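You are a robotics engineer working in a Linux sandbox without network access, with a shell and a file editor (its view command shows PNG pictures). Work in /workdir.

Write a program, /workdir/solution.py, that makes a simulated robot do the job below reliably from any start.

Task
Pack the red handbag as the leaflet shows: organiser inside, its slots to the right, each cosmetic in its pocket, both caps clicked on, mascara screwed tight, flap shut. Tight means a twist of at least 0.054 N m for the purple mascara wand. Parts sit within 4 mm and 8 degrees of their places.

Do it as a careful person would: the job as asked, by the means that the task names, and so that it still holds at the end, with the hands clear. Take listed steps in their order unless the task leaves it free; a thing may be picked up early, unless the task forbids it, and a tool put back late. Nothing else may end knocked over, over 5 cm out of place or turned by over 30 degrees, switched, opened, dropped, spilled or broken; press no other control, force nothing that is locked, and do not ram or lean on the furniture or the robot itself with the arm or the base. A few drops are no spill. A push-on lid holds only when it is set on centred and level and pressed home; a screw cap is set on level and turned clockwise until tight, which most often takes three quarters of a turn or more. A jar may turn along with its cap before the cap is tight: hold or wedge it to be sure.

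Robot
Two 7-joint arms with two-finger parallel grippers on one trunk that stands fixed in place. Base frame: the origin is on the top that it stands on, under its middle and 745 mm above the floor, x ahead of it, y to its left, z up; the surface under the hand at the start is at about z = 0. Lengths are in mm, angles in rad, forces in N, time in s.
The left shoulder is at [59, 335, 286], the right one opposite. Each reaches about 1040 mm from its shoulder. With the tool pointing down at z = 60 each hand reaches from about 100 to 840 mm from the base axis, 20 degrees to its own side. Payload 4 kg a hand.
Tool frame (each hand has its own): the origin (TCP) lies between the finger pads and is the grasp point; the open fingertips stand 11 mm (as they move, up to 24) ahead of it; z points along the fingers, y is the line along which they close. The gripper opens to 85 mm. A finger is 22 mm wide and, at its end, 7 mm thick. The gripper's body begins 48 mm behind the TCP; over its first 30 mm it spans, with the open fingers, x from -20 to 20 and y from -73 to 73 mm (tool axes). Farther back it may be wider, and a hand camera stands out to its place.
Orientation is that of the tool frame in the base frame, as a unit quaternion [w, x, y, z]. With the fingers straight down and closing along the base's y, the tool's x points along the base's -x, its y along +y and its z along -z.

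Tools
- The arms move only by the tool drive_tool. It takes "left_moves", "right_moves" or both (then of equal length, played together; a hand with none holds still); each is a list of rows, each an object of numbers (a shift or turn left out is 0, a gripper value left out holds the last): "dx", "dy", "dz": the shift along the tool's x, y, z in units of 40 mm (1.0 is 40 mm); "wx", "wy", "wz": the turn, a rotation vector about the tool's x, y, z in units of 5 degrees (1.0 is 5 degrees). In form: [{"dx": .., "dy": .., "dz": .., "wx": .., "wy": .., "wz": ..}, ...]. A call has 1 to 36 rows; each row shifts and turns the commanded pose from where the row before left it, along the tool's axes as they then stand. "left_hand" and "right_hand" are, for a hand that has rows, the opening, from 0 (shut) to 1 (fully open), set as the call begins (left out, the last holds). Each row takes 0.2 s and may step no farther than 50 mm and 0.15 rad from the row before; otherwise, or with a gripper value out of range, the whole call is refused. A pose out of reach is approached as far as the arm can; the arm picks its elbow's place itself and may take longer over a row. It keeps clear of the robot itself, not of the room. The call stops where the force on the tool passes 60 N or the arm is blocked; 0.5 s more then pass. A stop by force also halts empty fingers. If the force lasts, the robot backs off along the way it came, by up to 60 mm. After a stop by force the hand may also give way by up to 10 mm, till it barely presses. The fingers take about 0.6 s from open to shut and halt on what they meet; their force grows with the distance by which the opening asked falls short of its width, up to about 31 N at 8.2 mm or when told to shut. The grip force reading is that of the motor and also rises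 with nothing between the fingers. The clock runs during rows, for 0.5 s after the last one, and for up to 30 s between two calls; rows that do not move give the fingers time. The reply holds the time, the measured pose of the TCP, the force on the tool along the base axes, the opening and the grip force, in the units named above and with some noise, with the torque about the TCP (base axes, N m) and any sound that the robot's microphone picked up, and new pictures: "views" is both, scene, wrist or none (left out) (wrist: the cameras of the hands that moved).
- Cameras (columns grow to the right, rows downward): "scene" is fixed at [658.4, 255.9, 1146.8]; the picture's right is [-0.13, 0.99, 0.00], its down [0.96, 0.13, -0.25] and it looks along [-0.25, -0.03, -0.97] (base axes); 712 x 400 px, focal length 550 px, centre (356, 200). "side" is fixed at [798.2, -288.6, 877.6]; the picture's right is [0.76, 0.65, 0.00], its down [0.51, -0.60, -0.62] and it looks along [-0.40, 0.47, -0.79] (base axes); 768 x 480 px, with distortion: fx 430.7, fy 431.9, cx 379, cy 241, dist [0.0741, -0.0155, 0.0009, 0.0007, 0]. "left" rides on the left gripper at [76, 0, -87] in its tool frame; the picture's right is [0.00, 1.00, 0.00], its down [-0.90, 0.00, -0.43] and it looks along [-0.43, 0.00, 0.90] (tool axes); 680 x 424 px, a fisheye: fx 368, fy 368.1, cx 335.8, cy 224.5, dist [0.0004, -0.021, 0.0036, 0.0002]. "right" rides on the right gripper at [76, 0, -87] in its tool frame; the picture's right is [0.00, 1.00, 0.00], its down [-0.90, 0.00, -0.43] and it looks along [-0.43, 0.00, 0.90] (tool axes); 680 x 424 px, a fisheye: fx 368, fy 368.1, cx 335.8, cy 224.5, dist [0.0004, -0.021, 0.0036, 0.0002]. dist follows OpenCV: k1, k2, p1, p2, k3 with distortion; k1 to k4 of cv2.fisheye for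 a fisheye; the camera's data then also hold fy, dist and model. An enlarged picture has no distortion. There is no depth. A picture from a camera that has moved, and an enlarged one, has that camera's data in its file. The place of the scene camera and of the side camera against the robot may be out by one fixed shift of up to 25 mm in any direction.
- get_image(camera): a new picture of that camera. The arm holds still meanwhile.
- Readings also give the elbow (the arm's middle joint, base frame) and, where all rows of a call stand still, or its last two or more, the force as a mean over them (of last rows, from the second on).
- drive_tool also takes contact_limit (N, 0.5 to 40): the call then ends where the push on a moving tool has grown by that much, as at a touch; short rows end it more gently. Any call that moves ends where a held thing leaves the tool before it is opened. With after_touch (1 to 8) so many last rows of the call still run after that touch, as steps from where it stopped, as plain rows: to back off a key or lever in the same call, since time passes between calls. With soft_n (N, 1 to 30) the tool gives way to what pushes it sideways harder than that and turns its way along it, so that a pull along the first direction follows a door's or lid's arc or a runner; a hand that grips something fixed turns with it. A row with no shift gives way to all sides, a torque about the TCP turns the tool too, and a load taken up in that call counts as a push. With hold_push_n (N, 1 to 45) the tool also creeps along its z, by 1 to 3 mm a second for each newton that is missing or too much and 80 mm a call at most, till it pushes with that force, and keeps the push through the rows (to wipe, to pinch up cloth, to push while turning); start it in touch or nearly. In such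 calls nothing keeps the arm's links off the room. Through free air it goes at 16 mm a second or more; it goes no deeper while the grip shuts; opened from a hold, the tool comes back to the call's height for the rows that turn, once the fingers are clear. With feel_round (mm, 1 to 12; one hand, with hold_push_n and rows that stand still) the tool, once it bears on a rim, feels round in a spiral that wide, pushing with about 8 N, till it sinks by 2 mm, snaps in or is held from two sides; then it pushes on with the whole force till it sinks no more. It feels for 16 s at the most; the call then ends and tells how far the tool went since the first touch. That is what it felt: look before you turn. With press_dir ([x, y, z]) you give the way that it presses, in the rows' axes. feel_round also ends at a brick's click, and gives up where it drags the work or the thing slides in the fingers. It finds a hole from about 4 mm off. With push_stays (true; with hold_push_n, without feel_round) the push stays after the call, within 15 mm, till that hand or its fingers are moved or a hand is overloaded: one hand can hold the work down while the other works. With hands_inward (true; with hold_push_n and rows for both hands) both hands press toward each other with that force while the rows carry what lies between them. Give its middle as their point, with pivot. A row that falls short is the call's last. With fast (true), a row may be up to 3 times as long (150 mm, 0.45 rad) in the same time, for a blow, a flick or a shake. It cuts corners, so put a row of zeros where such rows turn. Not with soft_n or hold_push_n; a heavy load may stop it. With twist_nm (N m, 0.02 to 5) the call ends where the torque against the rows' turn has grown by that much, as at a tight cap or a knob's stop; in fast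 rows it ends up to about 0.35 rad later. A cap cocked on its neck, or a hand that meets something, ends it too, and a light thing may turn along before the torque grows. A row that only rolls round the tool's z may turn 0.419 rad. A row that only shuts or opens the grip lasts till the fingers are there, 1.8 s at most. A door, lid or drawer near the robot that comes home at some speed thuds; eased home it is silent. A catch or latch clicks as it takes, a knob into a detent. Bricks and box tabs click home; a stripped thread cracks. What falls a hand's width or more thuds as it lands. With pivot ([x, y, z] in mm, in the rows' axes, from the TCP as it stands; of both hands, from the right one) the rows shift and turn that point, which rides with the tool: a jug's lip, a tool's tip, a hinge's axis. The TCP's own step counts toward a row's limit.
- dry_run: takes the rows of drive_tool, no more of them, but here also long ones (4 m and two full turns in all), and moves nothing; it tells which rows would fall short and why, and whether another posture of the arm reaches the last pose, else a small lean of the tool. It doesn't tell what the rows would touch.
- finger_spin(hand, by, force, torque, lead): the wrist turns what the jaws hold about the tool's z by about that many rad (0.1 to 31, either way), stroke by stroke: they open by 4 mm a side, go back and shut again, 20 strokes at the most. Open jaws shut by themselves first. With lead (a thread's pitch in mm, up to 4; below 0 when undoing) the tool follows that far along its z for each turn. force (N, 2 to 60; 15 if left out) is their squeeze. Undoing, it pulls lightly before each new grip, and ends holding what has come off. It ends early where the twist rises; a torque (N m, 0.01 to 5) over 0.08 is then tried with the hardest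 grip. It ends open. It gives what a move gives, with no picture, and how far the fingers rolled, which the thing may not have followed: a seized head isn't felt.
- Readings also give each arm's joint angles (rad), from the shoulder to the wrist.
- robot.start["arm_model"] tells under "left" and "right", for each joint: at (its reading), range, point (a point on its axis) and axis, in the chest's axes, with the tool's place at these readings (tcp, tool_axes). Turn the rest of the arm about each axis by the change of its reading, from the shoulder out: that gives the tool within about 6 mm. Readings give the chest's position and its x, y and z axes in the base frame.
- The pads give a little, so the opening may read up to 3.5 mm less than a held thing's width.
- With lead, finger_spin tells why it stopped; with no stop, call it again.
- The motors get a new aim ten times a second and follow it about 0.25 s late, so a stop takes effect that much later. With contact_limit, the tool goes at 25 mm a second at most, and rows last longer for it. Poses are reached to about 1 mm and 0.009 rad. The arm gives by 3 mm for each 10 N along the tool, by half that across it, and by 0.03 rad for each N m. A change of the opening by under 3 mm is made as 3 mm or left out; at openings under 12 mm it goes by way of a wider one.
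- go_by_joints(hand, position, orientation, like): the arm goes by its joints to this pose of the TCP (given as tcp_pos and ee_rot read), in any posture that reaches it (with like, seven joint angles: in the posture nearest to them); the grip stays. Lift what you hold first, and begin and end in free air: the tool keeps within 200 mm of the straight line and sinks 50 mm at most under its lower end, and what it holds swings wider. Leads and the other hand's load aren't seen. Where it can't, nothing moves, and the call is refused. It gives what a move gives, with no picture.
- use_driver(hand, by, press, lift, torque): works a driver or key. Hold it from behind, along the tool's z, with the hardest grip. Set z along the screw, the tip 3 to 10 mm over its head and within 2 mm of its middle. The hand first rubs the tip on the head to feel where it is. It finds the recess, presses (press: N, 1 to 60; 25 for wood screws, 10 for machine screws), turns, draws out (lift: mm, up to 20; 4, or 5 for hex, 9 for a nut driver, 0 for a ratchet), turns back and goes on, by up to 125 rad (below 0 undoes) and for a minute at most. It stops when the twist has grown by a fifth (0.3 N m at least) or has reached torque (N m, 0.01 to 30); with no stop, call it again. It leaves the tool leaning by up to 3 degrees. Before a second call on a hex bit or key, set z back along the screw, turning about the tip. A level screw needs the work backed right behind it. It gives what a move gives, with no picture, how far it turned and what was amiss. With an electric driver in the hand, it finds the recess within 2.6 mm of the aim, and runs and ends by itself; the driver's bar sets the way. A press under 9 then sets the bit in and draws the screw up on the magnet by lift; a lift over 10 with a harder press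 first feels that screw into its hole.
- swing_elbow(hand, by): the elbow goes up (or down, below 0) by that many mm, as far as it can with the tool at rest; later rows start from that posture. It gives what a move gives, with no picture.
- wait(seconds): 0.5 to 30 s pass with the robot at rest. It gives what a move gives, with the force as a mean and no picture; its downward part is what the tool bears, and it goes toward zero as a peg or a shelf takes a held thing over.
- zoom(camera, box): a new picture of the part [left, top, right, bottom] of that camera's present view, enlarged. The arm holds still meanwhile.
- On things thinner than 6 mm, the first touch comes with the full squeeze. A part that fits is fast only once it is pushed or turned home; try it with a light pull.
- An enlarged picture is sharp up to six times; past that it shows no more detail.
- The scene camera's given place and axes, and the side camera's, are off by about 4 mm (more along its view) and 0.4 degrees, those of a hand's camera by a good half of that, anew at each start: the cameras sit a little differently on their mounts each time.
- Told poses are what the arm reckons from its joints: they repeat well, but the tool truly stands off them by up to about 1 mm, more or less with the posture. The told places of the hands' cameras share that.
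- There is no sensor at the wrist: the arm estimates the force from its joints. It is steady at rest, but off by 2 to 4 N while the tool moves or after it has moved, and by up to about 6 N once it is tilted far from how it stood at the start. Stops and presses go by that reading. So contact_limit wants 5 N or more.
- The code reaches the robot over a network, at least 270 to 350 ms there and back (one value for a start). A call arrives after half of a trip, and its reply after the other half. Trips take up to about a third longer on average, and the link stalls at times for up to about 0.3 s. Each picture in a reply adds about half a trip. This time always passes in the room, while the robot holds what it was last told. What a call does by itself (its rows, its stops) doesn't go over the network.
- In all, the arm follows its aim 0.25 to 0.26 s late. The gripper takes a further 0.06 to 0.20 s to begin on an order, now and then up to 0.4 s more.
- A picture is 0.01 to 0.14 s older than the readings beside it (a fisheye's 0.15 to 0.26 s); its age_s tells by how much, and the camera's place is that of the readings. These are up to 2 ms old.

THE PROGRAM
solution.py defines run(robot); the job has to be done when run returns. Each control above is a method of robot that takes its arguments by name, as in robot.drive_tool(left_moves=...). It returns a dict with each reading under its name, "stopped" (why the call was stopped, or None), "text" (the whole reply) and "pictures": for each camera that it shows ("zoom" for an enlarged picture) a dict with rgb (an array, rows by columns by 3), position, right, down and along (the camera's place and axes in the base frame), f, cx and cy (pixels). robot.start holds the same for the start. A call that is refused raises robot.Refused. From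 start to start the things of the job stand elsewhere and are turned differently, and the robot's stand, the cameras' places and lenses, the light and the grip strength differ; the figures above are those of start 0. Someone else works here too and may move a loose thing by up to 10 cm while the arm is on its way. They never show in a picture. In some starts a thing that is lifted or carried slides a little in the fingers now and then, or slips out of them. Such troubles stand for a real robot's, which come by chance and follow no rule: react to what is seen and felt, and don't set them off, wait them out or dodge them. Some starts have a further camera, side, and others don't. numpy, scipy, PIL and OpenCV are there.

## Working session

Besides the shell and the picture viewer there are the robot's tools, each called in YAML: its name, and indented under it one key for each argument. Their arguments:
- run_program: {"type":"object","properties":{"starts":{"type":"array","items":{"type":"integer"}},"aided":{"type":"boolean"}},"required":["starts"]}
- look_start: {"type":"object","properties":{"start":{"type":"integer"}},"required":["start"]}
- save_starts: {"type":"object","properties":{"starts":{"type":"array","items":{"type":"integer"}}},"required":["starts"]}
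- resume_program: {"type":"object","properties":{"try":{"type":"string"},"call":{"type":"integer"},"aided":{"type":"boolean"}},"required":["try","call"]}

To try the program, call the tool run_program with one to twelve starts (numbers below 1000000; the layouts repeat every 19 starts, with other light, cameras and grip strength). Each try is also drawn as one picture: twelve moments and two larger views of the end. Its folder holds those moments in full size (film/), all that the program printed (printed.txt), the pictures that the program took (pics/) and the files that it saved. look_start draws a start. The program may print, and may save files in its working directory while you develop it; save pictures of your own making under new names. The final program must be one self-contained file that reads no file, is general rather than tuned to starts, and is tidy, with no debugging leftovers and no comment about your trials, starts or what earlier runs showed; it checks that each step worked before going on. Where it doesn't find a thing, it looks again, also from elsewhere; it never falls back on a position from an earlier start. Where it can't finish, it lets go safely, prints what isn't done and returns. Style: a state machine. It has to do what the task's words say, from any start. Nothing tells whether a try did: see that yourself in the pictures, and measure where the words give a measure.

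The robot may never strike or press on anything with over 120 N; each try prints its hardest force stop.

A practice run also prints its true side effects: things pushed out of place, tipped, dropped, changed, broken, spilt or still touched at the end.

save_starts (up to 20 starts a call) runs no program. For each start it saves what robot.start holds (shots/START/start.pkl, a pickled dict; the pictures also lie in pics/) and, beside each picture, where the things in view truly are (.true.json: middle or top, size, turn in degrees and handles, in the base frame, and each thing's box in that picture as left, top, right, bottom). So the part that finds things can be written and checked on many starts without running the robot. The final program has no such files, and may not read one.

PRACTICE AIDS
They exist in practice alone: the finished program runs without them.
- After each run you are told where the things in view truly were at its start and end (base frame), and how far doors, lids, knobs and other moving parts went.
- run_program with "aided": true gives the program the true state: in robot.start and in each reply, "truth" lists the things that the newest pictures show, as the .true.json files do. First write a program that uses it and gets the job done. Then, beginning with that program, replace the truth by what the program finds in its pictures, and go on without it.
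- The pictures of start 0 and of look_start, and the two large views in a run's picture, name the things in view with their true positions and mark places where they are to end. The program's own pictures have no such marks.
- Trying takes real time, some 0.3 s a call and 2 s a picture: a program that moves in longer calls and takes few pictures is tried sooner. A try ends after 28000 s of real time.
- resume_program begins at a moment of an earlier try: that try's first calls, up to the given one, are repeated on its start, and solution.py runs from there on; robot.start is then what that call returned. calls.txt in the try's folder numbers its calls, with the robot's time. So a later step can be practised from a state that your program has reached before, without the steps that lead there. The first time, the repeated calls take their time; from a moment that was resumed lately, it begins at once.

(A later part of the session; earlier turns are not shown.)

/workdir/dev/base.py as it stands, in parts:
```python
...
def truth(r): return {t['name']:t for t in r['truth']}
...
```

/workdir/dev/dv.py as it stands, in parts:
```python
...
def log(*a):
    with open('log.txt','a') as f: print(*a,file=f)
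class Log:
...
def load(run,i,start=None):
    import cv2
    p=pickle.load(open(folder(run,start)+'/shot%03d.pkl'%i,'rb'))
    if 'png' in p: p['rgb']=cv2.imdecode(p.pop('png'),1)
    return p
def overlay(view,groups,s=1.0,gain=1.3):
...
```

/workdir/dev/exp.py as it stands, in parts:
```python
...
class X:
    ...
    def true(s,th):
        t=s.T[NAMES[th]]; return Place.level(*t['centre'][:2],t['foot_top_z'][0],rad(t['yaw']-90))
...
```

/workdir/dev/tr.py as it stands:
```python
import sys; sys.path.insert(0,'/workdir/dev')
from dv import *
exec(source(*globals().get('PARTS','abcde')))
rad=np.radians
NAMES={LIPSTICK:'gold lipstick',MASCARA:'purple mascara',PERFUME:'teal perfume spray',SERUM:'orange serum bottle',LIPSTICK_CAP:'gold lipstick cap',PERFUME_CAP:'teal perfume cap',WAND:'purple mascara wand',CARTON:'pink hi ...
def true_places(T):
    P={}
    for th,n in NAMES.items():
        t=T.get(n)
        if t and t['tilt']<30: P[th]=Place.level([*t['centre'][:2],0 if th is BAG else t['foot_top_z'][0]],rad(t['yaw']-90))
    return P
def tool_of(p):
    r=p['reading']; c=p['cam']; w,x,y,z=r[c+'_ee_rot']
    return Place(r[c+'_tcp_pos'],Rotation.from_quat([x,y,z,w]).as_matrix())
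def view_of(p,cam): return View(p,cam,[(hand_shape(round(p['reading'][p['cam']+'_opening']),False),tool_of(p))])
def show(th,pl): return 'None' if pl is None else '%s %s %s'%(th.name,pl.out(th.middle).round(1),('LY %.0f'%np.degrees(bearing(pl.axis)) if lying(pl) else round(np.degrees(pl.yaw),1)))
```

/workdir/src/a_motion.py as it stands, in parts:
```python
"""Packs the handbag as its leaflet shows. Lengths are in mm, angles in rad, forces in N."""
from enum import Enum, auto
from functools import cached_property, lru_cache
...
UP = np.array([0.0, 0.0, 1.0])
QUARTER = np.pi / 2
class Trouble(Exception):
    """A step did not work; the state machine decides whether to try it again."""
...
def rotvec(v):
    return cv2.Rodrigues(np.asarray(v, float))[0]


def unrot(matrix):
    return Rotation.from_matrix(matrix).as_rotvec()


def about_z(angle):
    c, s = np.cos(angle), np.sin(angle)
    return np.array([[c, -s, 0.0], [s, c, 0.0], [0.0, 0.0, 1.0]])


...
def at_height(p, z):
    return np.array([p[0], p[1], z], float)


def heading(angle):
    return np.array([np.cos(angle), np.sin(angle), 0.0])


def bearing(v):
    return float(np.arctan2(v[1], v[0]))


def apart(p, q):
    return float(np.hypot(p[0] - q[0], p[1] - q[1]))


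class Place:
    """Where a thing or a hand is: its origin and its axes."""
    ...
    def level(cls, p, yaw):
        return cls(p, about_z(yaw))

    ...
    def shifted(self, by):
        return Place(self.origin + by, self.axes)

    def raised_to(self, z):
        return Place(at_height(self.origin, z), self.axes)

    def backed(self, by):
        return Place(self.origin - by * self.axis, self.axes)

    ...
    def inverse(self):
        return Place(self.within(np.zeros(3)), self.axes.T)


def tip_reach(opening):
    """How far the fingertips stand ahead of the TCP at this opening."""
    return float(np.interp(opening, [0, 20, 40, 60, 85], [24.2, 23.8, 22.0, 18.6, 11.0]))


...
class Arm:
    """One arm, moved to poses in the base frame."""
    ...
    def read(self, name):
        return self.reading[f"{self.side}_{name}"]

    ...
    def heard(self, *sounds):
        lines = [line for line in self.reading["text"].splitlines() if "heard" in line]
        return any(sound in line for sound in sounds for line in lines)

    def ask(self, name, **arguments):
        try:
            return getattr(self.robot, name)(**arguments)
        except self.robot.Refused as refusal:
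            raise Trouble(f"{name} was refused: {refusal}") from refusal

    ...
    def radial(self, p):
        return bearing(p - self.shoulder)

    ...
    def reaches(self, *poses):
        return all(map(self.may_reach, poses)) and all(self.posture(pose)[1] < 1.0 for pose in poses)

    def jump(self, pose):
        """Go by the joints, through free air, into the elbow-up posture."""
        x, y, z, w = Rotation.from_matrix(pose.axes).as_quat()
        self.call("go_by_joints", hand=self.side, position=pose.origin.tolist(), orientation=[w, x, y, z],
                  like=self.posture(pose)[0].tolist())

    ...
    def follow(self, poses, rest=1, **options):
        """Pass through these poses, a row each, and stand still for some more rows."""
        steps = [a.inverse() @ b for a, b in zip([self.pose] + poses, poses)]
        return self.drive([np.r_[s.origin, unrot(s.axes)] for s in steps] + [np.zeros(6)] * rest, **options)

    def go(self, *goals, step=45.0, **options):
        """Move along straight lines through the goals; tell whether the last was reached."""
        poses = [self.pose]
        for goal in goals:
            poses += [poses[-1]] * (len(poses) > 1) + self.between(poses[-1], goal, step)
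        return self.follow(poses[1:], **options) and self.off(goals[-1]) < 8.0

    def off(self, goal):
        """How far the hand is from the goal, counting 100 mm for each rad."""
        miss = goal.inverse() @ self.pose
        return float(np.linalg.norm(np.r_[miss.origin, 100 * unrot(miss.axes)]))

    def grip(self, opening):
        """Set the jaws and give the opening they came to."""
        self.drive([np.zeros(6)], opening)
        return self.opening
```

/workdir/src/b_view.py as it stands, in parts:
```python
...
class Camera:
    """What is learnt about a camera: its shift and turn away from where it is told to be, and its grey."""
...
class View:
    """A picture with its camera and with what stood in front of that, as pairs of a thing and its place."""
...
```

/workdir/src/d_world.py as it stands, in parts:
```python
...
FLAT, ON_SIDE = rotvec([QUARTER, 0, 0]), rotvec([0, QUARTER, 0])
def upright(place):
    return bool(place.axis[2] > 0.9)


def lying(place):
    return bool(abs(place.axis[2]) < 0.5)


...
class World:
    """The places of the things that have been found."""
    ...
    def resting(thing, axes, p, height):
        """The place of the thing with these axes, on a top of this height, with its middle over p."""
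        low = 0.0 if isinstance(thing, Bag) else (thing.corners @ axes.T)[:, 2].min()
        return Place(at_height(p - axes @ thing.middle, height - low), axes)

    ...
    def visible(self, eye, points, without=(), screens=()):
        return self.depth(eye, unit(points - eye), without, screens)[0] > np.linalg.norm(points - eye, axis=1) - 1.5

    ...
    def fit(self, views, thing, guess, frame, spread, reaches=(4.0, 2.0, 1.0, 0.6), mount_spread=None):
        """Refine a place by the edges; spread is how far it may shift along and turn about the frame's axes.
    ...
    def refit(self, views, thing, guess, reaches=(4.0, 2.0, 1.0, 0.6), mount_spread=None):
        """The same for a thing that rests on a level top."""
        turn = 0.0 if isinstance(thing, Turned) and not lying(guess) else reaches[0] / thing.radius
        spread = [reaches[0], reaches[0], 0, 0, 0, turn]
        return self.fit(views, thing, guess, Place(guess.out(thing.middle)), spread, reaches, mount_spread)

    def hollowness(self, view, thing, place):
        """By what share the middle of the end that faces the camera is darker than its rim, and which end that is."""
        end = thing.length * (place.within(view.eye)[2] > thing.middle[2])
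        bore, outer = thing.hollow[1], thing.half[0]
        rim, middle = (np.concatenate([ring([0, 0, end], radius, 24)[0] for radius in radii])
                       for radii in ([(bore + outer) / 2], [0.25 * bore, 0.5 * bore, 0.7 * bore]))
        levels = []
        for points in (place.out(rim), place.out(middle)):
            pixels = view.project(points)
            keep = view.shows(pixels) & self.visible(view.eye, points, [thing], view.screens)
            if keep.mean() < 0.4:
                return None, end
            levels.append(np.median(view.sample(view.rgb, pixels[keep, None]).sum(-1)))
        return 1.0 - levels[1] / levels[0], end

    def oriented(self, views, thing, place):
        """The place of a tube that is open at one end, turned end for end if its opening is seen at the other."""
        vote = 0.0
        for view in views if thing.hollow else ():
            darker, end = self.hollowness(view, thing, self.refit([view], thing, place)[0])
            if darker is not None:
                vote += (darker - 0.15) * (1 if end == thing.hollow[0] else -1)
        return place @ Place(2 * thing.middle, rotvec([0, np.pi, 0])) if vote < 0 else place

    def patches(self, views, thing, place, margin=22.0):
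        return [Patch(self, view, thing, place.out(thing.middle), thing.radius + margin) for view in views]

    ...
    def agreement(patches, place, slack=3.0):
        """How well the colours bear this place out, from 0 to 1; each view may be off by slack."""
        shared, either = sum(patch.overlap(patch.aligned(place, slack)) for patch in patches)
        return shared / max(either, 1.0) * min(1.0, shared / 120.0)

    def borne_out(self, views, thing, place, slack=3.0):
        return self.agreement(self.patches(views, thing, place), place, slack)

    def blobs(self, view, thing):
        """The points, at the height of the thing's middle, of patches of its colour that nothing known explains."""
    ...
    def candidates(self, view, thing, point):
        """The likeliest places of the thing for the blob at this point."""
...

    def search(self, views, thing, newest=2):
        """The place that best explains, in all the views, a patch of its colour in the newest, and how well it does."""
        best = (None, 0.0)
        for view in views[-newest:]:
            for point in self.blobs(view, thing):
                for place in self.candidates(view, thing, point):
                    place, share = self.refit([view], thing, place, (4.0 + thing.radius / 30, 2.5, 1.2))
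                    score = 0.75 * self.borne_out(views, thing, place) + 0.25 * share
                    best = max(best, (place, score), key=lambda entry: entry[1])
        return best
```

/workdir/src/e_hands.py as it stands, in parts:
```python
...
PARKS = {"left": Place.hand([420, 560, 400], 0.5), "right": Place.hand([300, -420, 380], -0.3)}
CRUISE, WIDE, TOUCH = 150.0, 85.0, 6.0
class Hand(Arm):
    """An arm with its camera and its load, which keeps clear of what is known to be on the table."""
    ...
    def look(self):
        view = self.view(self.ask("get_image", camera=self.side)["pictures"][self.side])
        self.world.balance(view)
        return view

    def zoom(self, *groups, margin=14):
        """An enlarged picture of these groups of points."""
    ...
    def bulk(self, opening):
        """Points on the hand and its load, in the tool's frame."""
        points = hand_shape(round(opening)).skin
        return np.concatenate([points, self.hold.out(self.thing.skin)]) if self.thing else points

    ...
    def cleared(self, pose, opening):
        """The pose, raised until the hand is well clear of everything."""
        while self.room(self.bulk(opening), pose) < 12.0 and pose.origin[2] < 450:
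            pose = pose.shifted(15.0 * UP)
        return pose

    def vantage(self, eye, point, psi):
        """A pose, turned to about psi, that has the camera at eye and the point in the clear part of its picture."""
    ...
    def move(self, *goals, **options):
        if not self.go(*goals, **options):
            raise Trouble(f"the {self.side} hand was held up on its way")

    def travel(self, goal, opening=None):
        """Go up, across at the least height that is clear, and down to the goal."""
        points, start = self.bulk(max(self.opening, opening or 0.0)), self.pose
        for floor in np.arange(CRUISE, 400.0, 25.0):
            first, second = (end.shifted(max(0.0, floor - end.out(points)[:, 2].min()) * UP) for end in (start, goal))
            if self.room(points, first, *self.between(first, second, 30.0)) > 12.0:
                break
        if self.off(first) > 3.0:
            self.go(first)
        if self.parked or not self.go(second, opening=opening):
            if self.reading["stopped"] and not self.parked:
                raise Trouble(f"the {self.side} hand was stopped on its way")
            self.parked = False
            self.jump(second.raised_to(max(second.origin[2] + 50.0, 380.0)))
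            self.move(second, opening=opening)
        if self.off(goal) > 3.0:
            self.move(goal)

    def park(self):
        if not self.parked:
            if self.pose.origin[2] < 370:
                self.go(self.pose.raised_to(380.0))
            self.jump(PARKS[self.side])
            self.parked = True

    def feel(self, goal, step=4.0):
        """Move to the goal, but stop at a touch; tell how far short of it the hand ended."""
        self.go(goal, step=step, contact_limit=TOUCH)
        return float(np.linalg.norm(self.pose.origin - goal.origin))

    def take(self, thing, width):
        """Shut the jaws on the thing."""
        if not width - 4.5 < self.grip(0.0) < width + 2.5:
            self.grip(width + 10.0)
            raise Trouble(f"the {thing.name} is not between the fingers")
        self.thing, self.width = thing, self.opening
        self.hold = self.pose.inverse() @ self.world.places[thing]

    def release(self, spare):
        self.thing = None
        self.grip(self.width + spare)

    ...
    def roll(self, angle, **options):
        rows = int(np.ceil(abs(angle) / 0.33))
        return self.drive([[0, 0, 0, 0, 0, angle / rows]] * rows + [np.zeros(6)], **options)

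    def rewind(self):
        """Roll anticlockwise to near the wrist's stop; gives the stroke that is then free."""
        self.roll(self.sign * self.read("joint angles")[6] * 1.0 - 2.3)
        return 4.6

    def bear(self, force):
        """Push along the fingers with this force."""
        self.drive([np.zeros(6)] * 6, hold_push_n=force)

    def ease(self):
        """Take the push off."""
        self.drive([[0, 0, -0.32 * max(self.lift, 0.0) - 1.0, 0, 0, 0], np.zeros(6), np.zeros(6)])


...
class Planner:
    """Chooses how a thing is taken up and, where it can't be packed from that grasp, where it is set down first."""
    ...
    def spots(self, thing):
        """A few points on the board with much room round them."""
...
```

```bash
cd /workdir && python3 - <<'E'
p='/workdir/src/e_hands.py'; s=open(p).read()
a=s.index('        if self.parked or not self.go(second'); b=s.index('        if self.off(goal) > 3.0:')
s=s[:a]+'''        self.parked = False
        if not self.go(second, opening=opening):
            if self.reading["stopped"]:
                raise Trouble(f"the {self.side} hand was stopped on its way")
            high = second.raised_to(max(second.origin[2], 340.0))
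            self.go(self.pose.raised_to(high.origin[2]))
            self.jump(high if self.reaches(high) else second)
            self.move(second)
'''+s[b:]
s=s.replace('''self.sign * self.read("joint angles")[6] * 1.0 - 2.3''','''self.sign * self.read("joint angles")[6] - 2.3''')
s=s.replace('''    def park(self):''','''    def withdraw(self):
        """Let go of what isn't carried, and get out and up from wherever the hand is."""
        if self.lift > TOUCH:
            self.ease()
        if not self.thing and self.read("gripper_force") > 5.0:
            self.grip(self.opening + 6.0)
        lowest = self.pose.out(self.bulk(self.opening))[:, 2].min()
        if lowest < CRUISE:
            out = self.pose if self.thing else self.pose.backed(40.0)
            self.go(out, out.raised_to(max(out.origin[2], self.pose.origin[2] + CRUISE - lowest)), step=25.0)

    def park(self):''')
open(p,'w').write(s)
p='/workdir/src/d_world.py'; s=open(p).read()
a=s.index('    def search(')
s=s[:a]+'''    def search(self, views, thing, likely=(), newest=2):
        """The place that best explains the views, and how well it does.

        The likely places are tried, and all that fit a patch of the thing's colour in the newest views.
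        """
        best = (None, 0.0)
        for view in views[-newest:]:
            guesses = [(place, 0.0) for point in self.blobs(view, thing) for place in self.candidates(view, thing, point)]
            for place, bonus in guesses + [(place, 0.08) for place in likely]:
                place, share = self.refit([view], thing, place, (4.0 + thing.radius / 30, 2.5, 1.2))
                score = 0.75 * self.borne_out(views, thing, place) + 0.25 * share + bonus
                best = max(best, (place, score), key=lambda entry: entry[1])
        return best
'''
open(p,'w').write(s)
E
cat > src/f_job.py <<'E'
# ---------------------------------------------------------------- the job

ORDER = (ORGANISER, PERFUME, MASCARA, LIPSTICK, PERFUME_CAP, LIPSTICK_CAP, WAND, COMPACT, CARTON, SERUM)
# Points in the board's frame from over which the board and the table round it can be seen.
SWEEP = [(20, 60, 0), (70, -290, 0), (-170, -250, 0), (-190, -110, 0), (210, -60, 0), (-60, -470, 0), (210, 260, 0),
         (-90, 330, 0), (-240, 130, 0)]
FOUND, TRIES = 0.55, 8


class State(Enum):
    SURVEY, CALIBRATE, CHOOSE, FIND, GRASP, SET_DOWN, INSERT, PRESS, SCREW, CHECK, CENTRE, SHUT, RECOVER, LEAVE, END = range(15)


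class Job:
    """The state machine: each state has a method of its name, which gives the next state or raises Trouble."""

    def __init__(self, robot):
        self.robot = robot
        self.world = World([Arm(robot, side).shoulder for side in PARKS])
        self.places = self.world.places
        self.hands = [Hand(robot, side, self.world) for side in PARKS]
        self.planner = Planner(self.world, self.hands)
        self.hand, self.thing, self.plan = self.hands[0], ORGANISER, None
        self.views, self.sure, self.packed = [], set(), []
        self.calibrated = self.closed = False
        self.failed, self.troubles = None, 0

    def run(self):
        state = State.SURVEY
        while state is not State.END:
            try:
                state = getattr(self, state.name.lower())()
            except Trouble as trouble:
                print(f"{state.name.lower()}: {trouble}")
                if state is not State.RECOVER:
                    self.failed = state
                self.troubles += 1
                state = State.RECOVER if self.troubles < TRIES else State.LEAVE
        undone = [thing.name for thing in ORDER if thing not in self.packed] + ["flap"] * (not self.closed)
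        print(f"Not done: {', '.join(undone)}." if undone else "The handbag is packed and shut.")

    # ------------------------------------------------------------ places

    def seat(self, thing):
        """Where the thing belongs."""
        if thing is ORGANISER:
            return self.places[BAG].shifted(BAG_FLOOR * UP)
        if thing in POCKETS:
            return self.places[ORGANISER] @ Place([0.0, POCKETS[thing], POCKET_FLOOR])
        body, height = SEATS[thing]
        return self.seat(body).shifted(height * UP)

    @staticmethod
    def entry(thing):
        """How far over its seat the thing first meets what it goes into or onto."""
        if thing in SEATS:
            return SEATS[thing][0].length - SEATS[thing][1]
        return RIM - BAG_FLOOR if thing is ORGANISER else DECK - POCKET_FLOOR

    def place_organiser(self, place):
        self.places[ORGANISER] = place
        self.places.update({thing: self.seat(thing) for thing in self.packed if thing is not ORGANISER})

    def outline(self, thing):
        return self.places[thing].out(thing.corners)

    # ------------------------------------------------------------ looking

    def use(self, hand):
        if hand is not self.hand:
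            self.hand.park()
            self.hand = hand
        return hand

    def regard(self, point, eyes, psi=None, hands=None):
        """Bring a hand's camera to one of the eyes to see the point; gives that hand, or None."""
        for hand in hands or sorted(self.hands, key=lambda hand: hand is not self.hand):
            for eye in eyes:
                pose = hand.vantage(eye, point, hand.radial(point) + hand.twist(hand.pose) if psi is None else psi)
                if pose:
                    self.use(hand).travel(pose, None if hand.thing else WIDE)
                    return hand
        return None

    def overlook(self, point, psi=None, hands=None, height=440.0):
        """A picture from high over the point, in a list that is empty where no hand gets there."""
        eyes = [at_height(point, z) + aside for z in (height, height + 60.0)
                for aside in [0.0] + [70.0 * heading(k * QUARTER) for k in range(4)]]
        hand = self.regard(at_height(point, 30.0), eyes, psi, hands)
        return [hand.look()] if hand else []

    def sight_bag(self, guesses):
        """Find the bag from over each of these places in turn."""
        self.places.pop(BAG, None)
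        for guess in guesses:
            if not self.calibrated:
                self.hands.sort(key=lambda hand: apart(hand.shoulder, guess.origin))
            views = self.overlook(guess.out([15, 40, 0]), guess.yaw, self.hands[:1], 480.0)
            place, score = self.world.search(views, BAG)
            if score > FOUND:
                self.places[BAG] = place
                return views
        raise Trouble("the handbag is not to be seen")

    def hunt(self, missing, views, points, likely=()):
        """Search the views for the missing things, and look from over these points until all are found."""
        newest = len(views)
        for point in [None] + points:
            if point is not None:
                more = self.overlook(point)
                views, newest = views + more, len(more)
            results = {}
            while missing and newest:
                results.update({thing: self.world.search(views, thing, likely, newest) for thing in missing if thing not in results})
                best = max(results, key=lambda thing: results[thing][1])
                if results[best][1] < FOUND:
                    break
                self.places[best] = results[best][0]
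                missing.remove(best)
                results = {thing: result for thing, result in results.items() if thing.colour != best.colour}
            if not missing:
                break

    def inspect(self, thing, likely):
        """Make sure of a loose thing's place and posture from two sides."""
        place = self.places[thing]
        middle, views = place.out(thing.middle), []
        axis = bearing(place.axis) if lying(place) else self.hand.radial(middle) + QUARTER
        for side in (axis, axis + np.pi):
            eyes = [middle + distance * (np.sin(slope) * heading(side + aside) + np.cos(slope) * UP)
                    for slope in (0.6, 0.35) for aside in (0.0, -0.45, 0.45, -0.9, 0.9) for distance in (290.0, 400.0)]
            eyes = [eye for eye in eyes if self.world.visible(eye, place.out(thing.corners), [thing]).mean() > 0.7]
            hand = self.regard(middle, eyes)
            if hand:
                views.append(hand.zoom(middle + (thing.radius + 35.0) * np.r_[np.eye(3), -np.eye(3)]))
        place, score = self.world.search(views, thing, likely)
        if views and score < FOUND:
            del self.places[thing]
            raise Trouble(f"the {thing.name} is not where it seemed to be")
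        if views:
            self.places[thing] = self.world.oriented(views, thing, self.world.refit(views, thing, place)[0])

    def confirm(self, view, thing, least_share=0.2):
        """Refine the thing's place from a close picture."""
        place, share = self.world.refit([view], thing, self.places[thing], (6.0, 3.0, 1.5, 0.7))
        if share < least_share or self.world.borne_out([view], thing, place) < 0.45:
            raise Trouble(f"the {thing.name} is no longer where it was")
        if thing is ORGANISER:
            self.place_organiser(place)
        self.places[thing] = place

    # ------------------------------------------------------------ states that look

    def survey(self):
        """Find the bag, the board and every thing, first where the board has a place for it."""
        guesses = []
        for hand in self.hands:
            hand.park()
        for name in {"scene", "side"} & set(self.robot.start["pictures"]):
            picture = self.hand.ask("get_image", camera=name)["pictures"][name]
            guesses.append(self.world.search([View(picture, Camera(picture))], BAG))
        guesses = [place for place, score in sorted(guesses, key=lambda guess: -guess[1]) if score > 0.3]
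        self.views = self.sight_bag(guesses + [Place([380.0, y, 0.0]) for y in (300.0, 0.0, -300.0)])
        board = self.places[BOARD] = self.places[BAG] @ Place([-10.0, 0.0, 0.0])
        self.views += self.overlook(board.out(SWEEP[1]), board.yaw)
        board = self.places[BOARD] = self.world.refit(self.views, BOARD, board, (8.0, 4.0, 2.0, 1.0))[0]
        self.places.update({thing: board @ Place(rest) for thing, rest in RESTS.items()})
        self.sure = {thing for thing in ORDER[1:] if self.world.borne_out(self.views, thing, self.places[thing]) > 0.45}
        missing = [thing for thing in ORDER if thing not in self.sure]
        for thing in missing:
            self.places.pop(thing, None)
        self.hunt(missing, self.views, list(board.out(SWEEP[2:])))
        return State.CALIBRATE if ORGANISER in self.places else State.FIND

    def calibrate(self):
        """Learn how the working hand's camera sits on its mount, from three sides of the organiser."""
        hand, place, views = self.use(self.hands[0]), self.places[ORGANISER], []
        for twist in (1.3, 0.0, -1.3):
            psi = hand.radial(place.origin) + twist
            hand.travel(hand.cleared(Place.hand(place.origin + 208.0 * UP - 40.0 * heading(psi), psi), WIDE), WIDE)
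            views.append(hand.zoom(place.out(ORGANISER.corners), margin=25))
            if self.world.borne_out(views[-1:], ORGANISER, place, 15.0) < 0.6:
                raise Trouble("the organiser is no longer where it was")
        place = self.world.search(views[1:2], ORGANISER, [place])[0]
        place, share = self.world.refit(views, ORGANISER, place, (6.0, 4.0, 2.0, 1.0, 0.6), [3.0] * 3 + [0.006] * 3)
        if share < 0.6:
            hand.camera.mount[:] = 0.0
            raise Trouble("the pictures of the organiser do not agree")
        self.places[ORGANISER], self.calibrated = place, True
        views = [view for view in self.views if view.camera is hand.camera]
        for thing in (BAG, BOARD):
            self.places[thing] = self.world.refit(views, thing, self.places[thing], (5.0, 2.5, 1.2))[0]
        self.places.update({thing: self.places[BOARD] @ Place(RESTS[thing]) for thing in self.sure | {STAND}})
        self.sure.add(ORGANISER)
        return State.CHOOSE

    def choose(self):
        self.troubles = 0
        self.thing = next((thing for thing in ORDER if thing not in self.packed), None)
        if self.thing is None:
            return State.SHUT
        return State.GRASP if self.thing in self.sure else State.FIND

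    def find(self):
        """Find the thing anew: near where it was, then all over the table."""
        thing, board = self.thing, self.places[BOARD]
        likely = [board @ Place(RESTS[thing])] * (thing in RESTS) if thing in RESTS else []
        likely += [self.seat(thing)] * (self.failed is not None)
        if self.failed is not None or thing not in self.places:
            last = self.places.pop(thing, self.hand.pose).origin
            points = sorted(board.out(SWEEP), key=lambda point: apart(point, last))
            self.hunt([thing], [], [last] + points, likely)
        if thing not in self.places:
            raise Trouble(f"the {thing.name} is not to be seen")
        if not self.calibrated:
            return State.CALIBRATE
        seat, place = self.seat(thing), self.places[thing]
        if upright(place) and np.linalg.norm(place.origin - seat.origin) < (12.0 if thing is ORGANISER else 5.0):
            return self.after_insertion()
        self.inspect(thing, likely)
        self.sure.add(thing)
        return State.GRASP

    def check(self):
        """See that the thing sits in its place."""
        thing, hand = self.thing, self.use(self.hands[0])
        seat = self.seat(thing)
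        self.places[thing] = seat
        if thing is not ORGANISER:
            hand.travel(hand.cleared(Place.hand(at_height(seat.origin, 215.0), seat.yaw + thing.holds[0][1]), WIDE), WIDE)
            view = hand.zoom(self.outline(ORGANISER), self.outline(thing))
            self.confirm(view, ORGANISER)
            self.places[thing] = seat = self.seat(thing)
            if self.world.borne_out([view], thing, seat, 1.5) < 0.45:
                raise Trouble(f"the {thing.name} is not in its place")
            self.packed.append(thing)
        return State.CENTRE if thing in (ORGANISER, WAND, SERUM) else State.CHOOSE

    # ------------------------------------------------------------ states that handle

    def grasp(self):
        thing = self.thing
        place = self.places[thing]
        if isinstance(thing, Slab) and upright(place) and np.cos(place.yaw - self.places[BAG].yaw) < 0:
            place = self.places[thing] = Place.level(place.origin, place.yaw + np.pi)
        plan = self.plan = self.planner.plan(thing, place)
        if plan is None:
            raise Trouble(f"no hand can get at the {thing.name}")
        hand = self.use(plan.hand)
        hand.travel(plan.pose.backed(Planner.HOVER), plan.opening)
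        view = hand.zoom(self.outline(thing), margin=25)
        self.confirm(view, thing)
        correction = self.places[thing] @ place.inverse()
        pose = correction @ plan.pose
        hand.move(pose.backed(30.0), step=20.0)
        if hand.feel(pose) > 2.5:
            raise Trouble(f"the fingers met something on their way to the {thing.name}")
        hand.take(thing, plan.width)
        hand.move(*[correction @ pose for pose in plan.way_out], step=20.0)
        return State.INSERT if plan.direct else State.SET_DOWN

    def set_down(self):
        """Leave the thing on a free part of the board, from where it can be taken up better."""
        thing, hand, landing = self.thing, self.hand, self.plan.landing
        hand.travel(landing.shifted(35.0 * UP) @ hand.hold.inverse())
        hand.check_hold(hand.zoom(self.outline(thing), margin=40))
        hand.move(landing.shifted(12.0 * UP) @ hand.hold.inverse(), step=15.0)
        hand.feel(landing.shifted(-4.0 * UP) @ hand.hold.inverse(), 2.0)
        hand.release(12.0)
        self.places[thing] = landing
        hand.move(hand.pose.backed(60.0), step=20.0)
        return State.GRASP

    def over(self, target, height):
        """The hand's pose that has its load this high over the target."""
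        hand, goal = self.hand, target.shifted(height * UP)
        if isinstance(hand.thing, Turned):
            turn = target.yaw + hand.thing.holds[0][1] - (goal @ hand.hold.inverse()).psi
            goal = Place(goal.origin, about_z(turn) @ goal.axes)
        return goal @ hand.hold.inverse()

    def line_up(self):
        """Bring the load down to just over its place, with an eye on both; gives that place."""
        thing, hand, entry = self.thing, self.hand, self.entry(self.thing)
        if thing is ORGANISER:
            hand.travel(hand.cleared(self.over(self.seat(thing) @ Place([-60.0, 0.0, 0.0]), 147.0), hand.opening))
            view = hand.zoom(self.outline(thing), self.places[BAG].out(BAG.rim[0]))
            hand.check_hold(view)
            self.confirm(view, BAG)
            hand.move(hand.pose.shifted(self.places[BAG].axes @ [60.0, 0.0, 0.0]))
            return self.seat(thing)
        hand.travel(self.over(self.seat(thing), CRUISE - self.seat(thing).origin[2]))
        view = hand.zoom(self.outline(thing), self.outline(ORGANISER))
        hand.check_hold(view)
        self.confirm(view, ORGANISER)
        hand.move(self.over(self.seat(thing), entry + 20.0), step=20.0)
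        target = self.seat(thing)
        view = hand.zoom(self.outline(thing), target.out(np.array([[-35, -45, 25], [35, 45, 25], [35, -45, 25], [-35, 45, 25]])))
        hand.check_hold(view)
        place, share = self.world.refit([view], ORGANISER, self.places[ORGANISER], (2.0, 1.0, 0.6))
        if share > 0.4:
            self.place_organiser(place)
        return self.seat(thing)

    def insert(self):
        """Lower the organiser into the bag, a part into its pocket, or a cap or the wand onto its body."""
        thing, hand, entry = self.thing, self.hand, self.entry(self.thing)
        target = self.line_up()
        for gap in (10.0, 3.0):
            hand.move(self.over(target, entry + gap), step=10.0)
        goal = self.over(target, -3.0)
        lowest = (97.0 if isinstance(thing, Slab) else 94.0) + tip_reach(hand.width)
        hand.feel(goal.raised_to(max(goal.origin[2], lowest)), 3.0)
        if self.places[thing].origin[2] - target.origin[2] > (entry - 7.0 if thing in POCKETS else 10.0):
            raise Trouble(f"the {thing.name} does not go in")
        hand.release(20.0 if thing is ORGANISER else 4.5)
        self.places[thing] = target
        hand.move(hand.pose.raised_to(CRUISE + 25.0), step=20.0)
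        return self.after_insertion()

    def after_insertion(self):
        return State.SCREW if self.thing is WAND else State.PRESS if self.thing in SEATS else State.CHECK

    def tips_at(self, thing, height, opening=0.0):
        """The hand as it is turned, upright, with its fingertips this high over the top of the seated thing."""
        return Place.hand(self.seat(thing).out((thing.length + height + tip_reach(opening)) * UP), self.hand.pose.psi)

    def proud(self, thing):
        """How far the shut fingertips are over where the top of the seated thing should be."""
        return self.hand.pose.origin[2] - self.tips_at(thing, 0.0).origin[2]

    def touch_top(self, thing):
        """Set the shut fingertips on the thing's top."""
        self.hand.move(self.tips_at(thing, 9.0), step=15.0, opening=0.0)
        self.hand.feel(self.tips_at(thing, -3.0), 2.0)
        if not -1.9 < self.proud(thing) < 7.0:
            raise Trouble(f"the top of the {thing.name} is not felt where it should be")

    def press(self):
        """Press a cap home with the fingertips until it clicks."""
        thing, hand = self.thing, self.use(self.hands[0])
        seat = self.seat(thing)
        hand.travel(Place.hand(at_height(seat.origin, CRUISE + 25.0), seat.yaw + thing.holds[0][1]))
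        hand.grip(0.0)
        self.touch_top(thing)
        for force in (18.0, 30.0):
            if not hand.heard("snap", "click"):
                hand.bear(force)
        home = hand.heard("snap", "click") or self.proud(thing) < 0.5
        hand.withdraw()
        if not home:
            raise Trouble(f"the {thing.name} has not clicked on")
        return State.CHECK

    def screw(self):
        """Run the wand down between the pads, then tighten it under a push that keeps the tube from turning."""
        hand = self.use(self.hands[0])
        seat = self.seat(WAND)
        hand.travel(Place.hand(at_height(seat.origin, CRUISE + 25.0), seat.yaw + WAND.holds[0][1]), 24.0)
        for _ in range(5):
            stroke = hand.rewind()
            for height in (-7.0, -9.0):
                hand.move(self.tips_at(WAND, height, 16.0), step=15.0)
            if abs(hand.grip(0.0) - WAND.holds[0][2]) > 3.5:
                raise Trouble("the wand is not between the fingers")
            hand.bear(8.0)
            hand.roll(stroke, hold_push_n=8.0)
            hand.ease()
            hand.grip(24.0)
            hand.move(self.tips_at(WAND, -6.0, 16.0), step=10.0)
        hand.move(self.tips_at(WAND, 14.0), step=15.0)
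        hand.grip(0.0)
        for _ in range(5):
            stroke = hand.rewind()
            self.touch_top(WAND)
            hand.bear(26.0)
            before = self.proud(WAND)
            hand.roll(stroke, hold_push_n=26.0)
            tight = before - self.proud(WAND) < 0.6 and self.proud(WAND) < 1.0
            hand.ease()
            hand.move(self.tips_at(WAND, 14.0), step=15.0)
            if tight:
                return State.CHECK
        raise Trouble("the wand does not come tight")

    def centre(self):
        """Measure the organiser against the bag, and shift it by its tab until it sits in the middle."""
        hand = self.use(self.hands[0])
        for _ in range(4):
            bag = self.places[BAG]
            hand.travel(hand.cleared(Place.hand(bag.out([-35.0, 0.0, 250.0]), bag.yaw, 0.25), WIDE), WIDE)
            view = hand.zoom(bag.out(BAG.rim[0]), self.outline(ORGANISER))
            self.confirm(view, BAG)
            self.confirm(view, ORGANISER, 0.35)
            place, seat = self.places[ORGANISER], self.seat(ORGANISER)
            if np.linalg.norm((place.out(ORGANISER.corners) - seat.out(ORGANISER.corners)), axis=1).max() < 2.0:
                self.packed += [ORGANISER] * (ORGANISER not in self.packed)
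                return State.CHOOSE
            tab = Place.hand([0.0, 0.0, ORGANISER.length - 8.0 + tip_reach(10.0)], 0.0)
            hand.travel((place @ tab).backed(25.0), 17.0)
            if hand.feel(place @ tab, 3.0) > 2.0 or abs(hand.grip(0.0) - 9.0) > 3.5:
                raise Trouble("the organiser's tab is not between the fingers")
            hand.move(seat @ place.inverse() @ hand.pose, step=1.0)
            hand.grip(15.0)
            self.place_organiser(seat)
        raise Trouble("the organiser does not stay in the middle of the bag")

    def shut(self):
        """Lever the flap up by its lip and over its hinge, and see and hear that it has caught."""
        hand = self.use(self.hands[0])
        aside = max((-70.0, 70.0), key=lambda y: apart(self.places[BAG].out([-150.0, y, 0.0]), hand.shoulder))
        path = []
        for angle in np.radians(np.arange(176, 73, -2)):
            along, down = FLAP_LONG + 11.0 * abs(np.cos(angle)), np.interp(np.degrees(angle), [55, 90, 172], [62, 44, 26])
            path.append(Place.hand(HINGE + rotvec([0, -angle, 0]) @ [along, aside, -down], 0.0).backed(tip_reach(50.0)))
        hand.travel(self.places[BAG] @ path[0].backed(90.0), 50.0)
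        self.confirm(hand.look(), BAG)
        bag = self.places[BAG]
        hand.move(bag @ path[0].backed(55.0))
        if hand.feel(bag @ path[0], 5.0) > 3.0:
            raise Trouble("the fingers met something behind the flap")
        hand.follow([bag @ pose for pose in path[1:]], rest=8)
        clicked = hand.heard("click")
        hand.move(hand.pose.raised_to(330.0))
        del self.places[BAG]
        views = self.overlook(bag.origin, bag.yaw, [hand])
        self.closed = self.world.borne_out(views, SHUT_BAG, bag) > max(0.6, self.world.borne_out(views, BAG, bag)) and clicked
        self.places[BAG] = bag
        if not self.closed:
            raise Trouble("the flap has not caught")
        return State.LEAVE

    # ------------------------------------------------------------ ways out

    def recover(self):
        """Get clear, look at the bag again, and go back to the state that fits what is now held and known."""
        hand = self.hand
        hand.withdraw()
        if self.failed is State.SURVEY:
            return State.SURVEY
        if self.failed in (State.INSERT, State.PRESS, State.SCREW, State.CHECK, State.CENTRE, State.SHUT):
            bag = self.places[BAG]
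            try:
                views = self.sight_bag([bag, self.places[BOARD]])
            finally:
                self.places.setdefault(BAG, bag)
            if ORGANISER in self.packed:
                guess = self.places[BAG] @ bag.inverse() @ self.places[ORGANISER]
                self.place_organiser(guess)
                self.place_organiser(self.world.refit(views, ORGANISER, guess, (8.0, 4.0, 2.0, 1.0))[0])
        if hand.thing:
            return State.INSERT if self.plan.direct else State.SET_DOWN
        if self.failed is State.SHUT or self.failed is State.CENTRE and self.thing in self.packed:
            return self.failed
        return State.FIND

    def leave(self):
        """Put down what is still held, and take both hands away."""
        hand = self.hand
        try:
            hand.withdraw()
            if hand.thing:
                spot = self.planner.spots(hand.thing)[0]
                landing = self.world.resting(hand.thing, self.places[hand.thing].axes, spot, BOARD_TOP)
                hand.travel(landing.shifted(20.0 * UP) @ hand.hold.inverse())
                hand.feel(landing.shifted(-4.0 * UP) @ hand.hold.inverse(), 2.0)
                hand.release(12.0)
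                hand.withdraw()
            hand.park()
        except Trouble as trouble:
            print(f"leave: {trouble}")
        return State.END


def run(robot):
    Job(robot).run()
E
cat > dev/hooks.py <<'E'
"""dev only: run the job with logging"""
import sys; sys.path.insert(0,'/workdir/dev')
import time,traceback
exec(open('/workdir/dev/tr.py').read())
def wrap_log(cls,name,fmt):
    f=getattr(cls,name)
    def g(self,*a,**k):
        t0=time.process_time(); r=f(self,*a,**k); m=fmt(self,r,*a,**k)
        if m: log('   ',name,m,'(%.1fs)'%(time.process_time()-t0))
        return r
    setattr(cls,name,g)
DEPTH=[0]
def quiet(cls,name):
    f=getattr(cls,name)
    def g(self,*a,**k):
        DEPTH[0]+=1
        try: return f(self,*a,**k)
        finally: DEPTH[0]-=1
    setattr(cls,name,g)
ROBOT=[None]; OV=[0]
def tr(th):
    t=ROBOT[0].truth.get(NAMES.get(th)) if ROBOT[0] else None
    return '' if not t else 'TRUE %s %s t%s'%(t['centre'],t['yaw'],t['tilt'])
def draw(W,view,pairs,tag):
    g=[]
    for th,pl in pairs: g+=W.outline(th,pl,view,True)
    im=overlay(view,g); cv2.putText(im,tag,(5,20),0,.6,(0,255,255),2); cv2.imwrite('ov%03d.jpg'%OV[0],im); OV[0]+=1
    return 'ov%03d'%(OV[0]-1)
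for n in ('search','oriented'): quiet(World,n)
quiet(Planner,'plan')
wrap_log(World,'search',lambda W,r,views,th,*a,**k:'%s -> %s %.2f %s'%(th.name,show(th,r[0]),r[1],tr(th)))
wrap_log(World,'refit',lambda W,r,views,th,g,*a,**k:None if DEPTH[0] else '%s share %.2f moved %s %s %s'%(show(th,r[0]),r[1],(r[0].origin-g.origin).round(1),tr(th),draw(W,views[-1],[(th,r[0])],'%s %.2f'%(th.name,r[1])) if views else ''))
wrap_log(World,'borne_out',lambda W,r,views,th,*a,**k:None if DEPTH[0] else '%s %.2f'%(th.name,r))
wrap_log(World,'hollowness',lambda W,r,view,th,pl:'%s %s %s'%(th.name,r,draw(W,view,[(th,pl)],'hollow')))
def plan_text(P,r,th,pl,*a):
    if DEPTH[0]: return
    if r is None: return 'none'
    return '%s %s cost %.2f direct %s tcp %s psi %.0f axis %s open %.0f out %d landing %s'%(th.name,r.hand.side,r.cost,r.direct,r.pose.origin.round(),np.degrees(r.pose.psi),r.pose.axis.round(2),r.opening,len(r.way_out),show(th,r.landing))
wrap_log(Planner,'plan',plan_text)
_ch=Hand.check_hold
def check_hold(self,view):
    old=self.hold; t0=time.process_time(); _ch(self,view); th=self.thing; pl=self.pose@self.hold
    sh=self.world.fit([view],th,pl,self.pose,[.01,0,0,0,0,0],(.6,))[1]; ag=self.world.borne_out([view],th,pl,0.) if 0 else self.world.agreement(self.world.patches([view],th,pl),pl,0.)
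    log('    hold',th.name,'shift',(self.hold.origin-old.origin).round(1),'turn',np.degrees(unrot(self.hold.axes@old.axes.T)).round(1),'share %.2f agree %.2f'%(sh,ag),pl.out(th.middle).round(1),tr(th),draw(self.world,view,[(th,pl)],'hold'),'(%.1fs)'%(time.process_time()-t0))
Hand.check_hold=check_hold
def state_hook(name):
    f=getattr(Job,name)
    def g(self):
        log('==',name.upper(),self.thing and self.thing.name,'call',ROBOT[0].n,'t',ROBOT[0].last['t'])
        ROBOT[0].snap(self,name)
        if STOP and STOP(self,name): raise SystemExit
        try: return f(self)
        except Trouble as e: log('!! TROUBLE',e); raise
    setattr(Job,name,g)
STOP=None
for st in State:
    if st is not State.END: state_hook(st.name.lower())
def snap(s,job,name):
    d=dict(state=name,call=s.n,places={th.name:(pl.origin,pl.axes) for th,pl in job.places.items()},cams={h.side:(h.camera.mount.copy(),h.camera.grey,h.camera.balanced,h.parked) for h in job.hands},
      packed=[t.name for t in job.packed],sure=[t.name for t in job.sure],thing=job.thing and job.thing.name,hand=job.hand.side,calibrated=job.calibrated,
      hold=job.hand.thing and (job.hand.hold.origin,job.hand.hold.axes,job.hand.width))
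    with open('states.pkl','ab') as f: pickle.dump(d,f)
Log.snap=snap
def dev_run(robot):
    robot=ROBOT[0]=Log(robot)
    try: Job(robot).run()
    except SystemExit: pass
    except Exception: log(traceback.format_exc()); print(traceback.format_exc()[-900:])
    log('END t',robot.last['t'],'calls',robot.n,'cpu %.0f'%time.process_time())
E
cat > solution.py <<'E'
exec(open('/workdir/dev/hooks.py').read())
run=dev_run
E
python3 - <<'E'
p='/workdir/src/a_motion.py'; s=open(p).read()
s=s.replace('from enum import Enum, auto','from enum import Enum'); open(p,'w').write(s)
E
cat > /tmp/p1.py <<'E'
exec(open('/workdir/dev/tr.py').read())
import time,json
class R:
    class Refused(Exception): pass
HEAD={(0,LIPSTICK_CAP):-6,(2,LIPSTICK_CAP):-2,(4,LIPSTICK):-3,(4,LIPSTICK_CAP):107,(5,PERFUME):168,(7,LIPSTICK_CAP):-5,(9,LIPSTICK_CAP):2,(12,LIPSTICK_CAP):-90,(13,LIPSTICK_CAP):-88,(16,LIPSTICK_CAP):-1,(18,LIPSTICK_CAP):90,(15,PERFUME):-16,(18,PERFUME):2}
for s in map(int,sys.argv[1:]):
    r=R(); r.start=pickle.load(open('/workdir/shots/%d/start.pkl'%s,'rb')); J=Job(r); T={}
    for f in glob.glob('/workdir/shots/%d/pics/*.true.json'%s):
        d=json.load(open(f))
        for t in (d if isinstance(d,list) else d.get('things',d)): T[t['name']]=t
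    P=true_places(T); P[BOARD]=P[BAG]@Place([-10,0,0]); J.places.update(P); del J.places[ORGANISER]; J.places[ORGANISER]=P[ORGANISER]
    for th in ORDER:
        t=T.get(NAMES[th])
        if t is None: continue
        opts=[P[th]] if th in P else [World.resting(th,about_z(rad(HEAD[s,th]+90+f))@FLAT,np.array(t['centre']),0.) for f in (0,180)]
        for pl in opts:
            J.places[th]=pl
            for k in range(3):
                t0=time.time(); r_=J.planner.plan(th,pl)
                if r_ is None or not r_.direct or r_.cost>0.3 and k==0: print(s,k,show(th,pl),'->','NONE' if r_ is None else '%s cost %.2f direct %s psi %.0f axis %s open %.0f w %.0f out %d landing %s'%(r_.hand.side,r_.cost,r_.direct,np.degrees(r_.pose.psi),r_.pose.axis.round(2),r_.opening,r_.width,len(r_.way_out),show(th,r_.landing)),'%.1fs'%(time.time()-t0),flush=True)
                if r_ is None or r_.direct: break
                pl=J.places[th]=r_.landing
        J.places[th]=J.seat(th)
E
timeout 550 python3 /tmp/p1.py 17 0 2 4 5 10 15 18
```

```text
Traceback (most recent call last):
  File "/tmp/p1.py", line 7, in <module>
    r=R(); r.start=pickle.load(open('/workdir/shots/%d/start.pkl'%s,'rb')); J=Job(r); T={}
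                                                                              ^^^
NameError: name 'Job' is not defined
```

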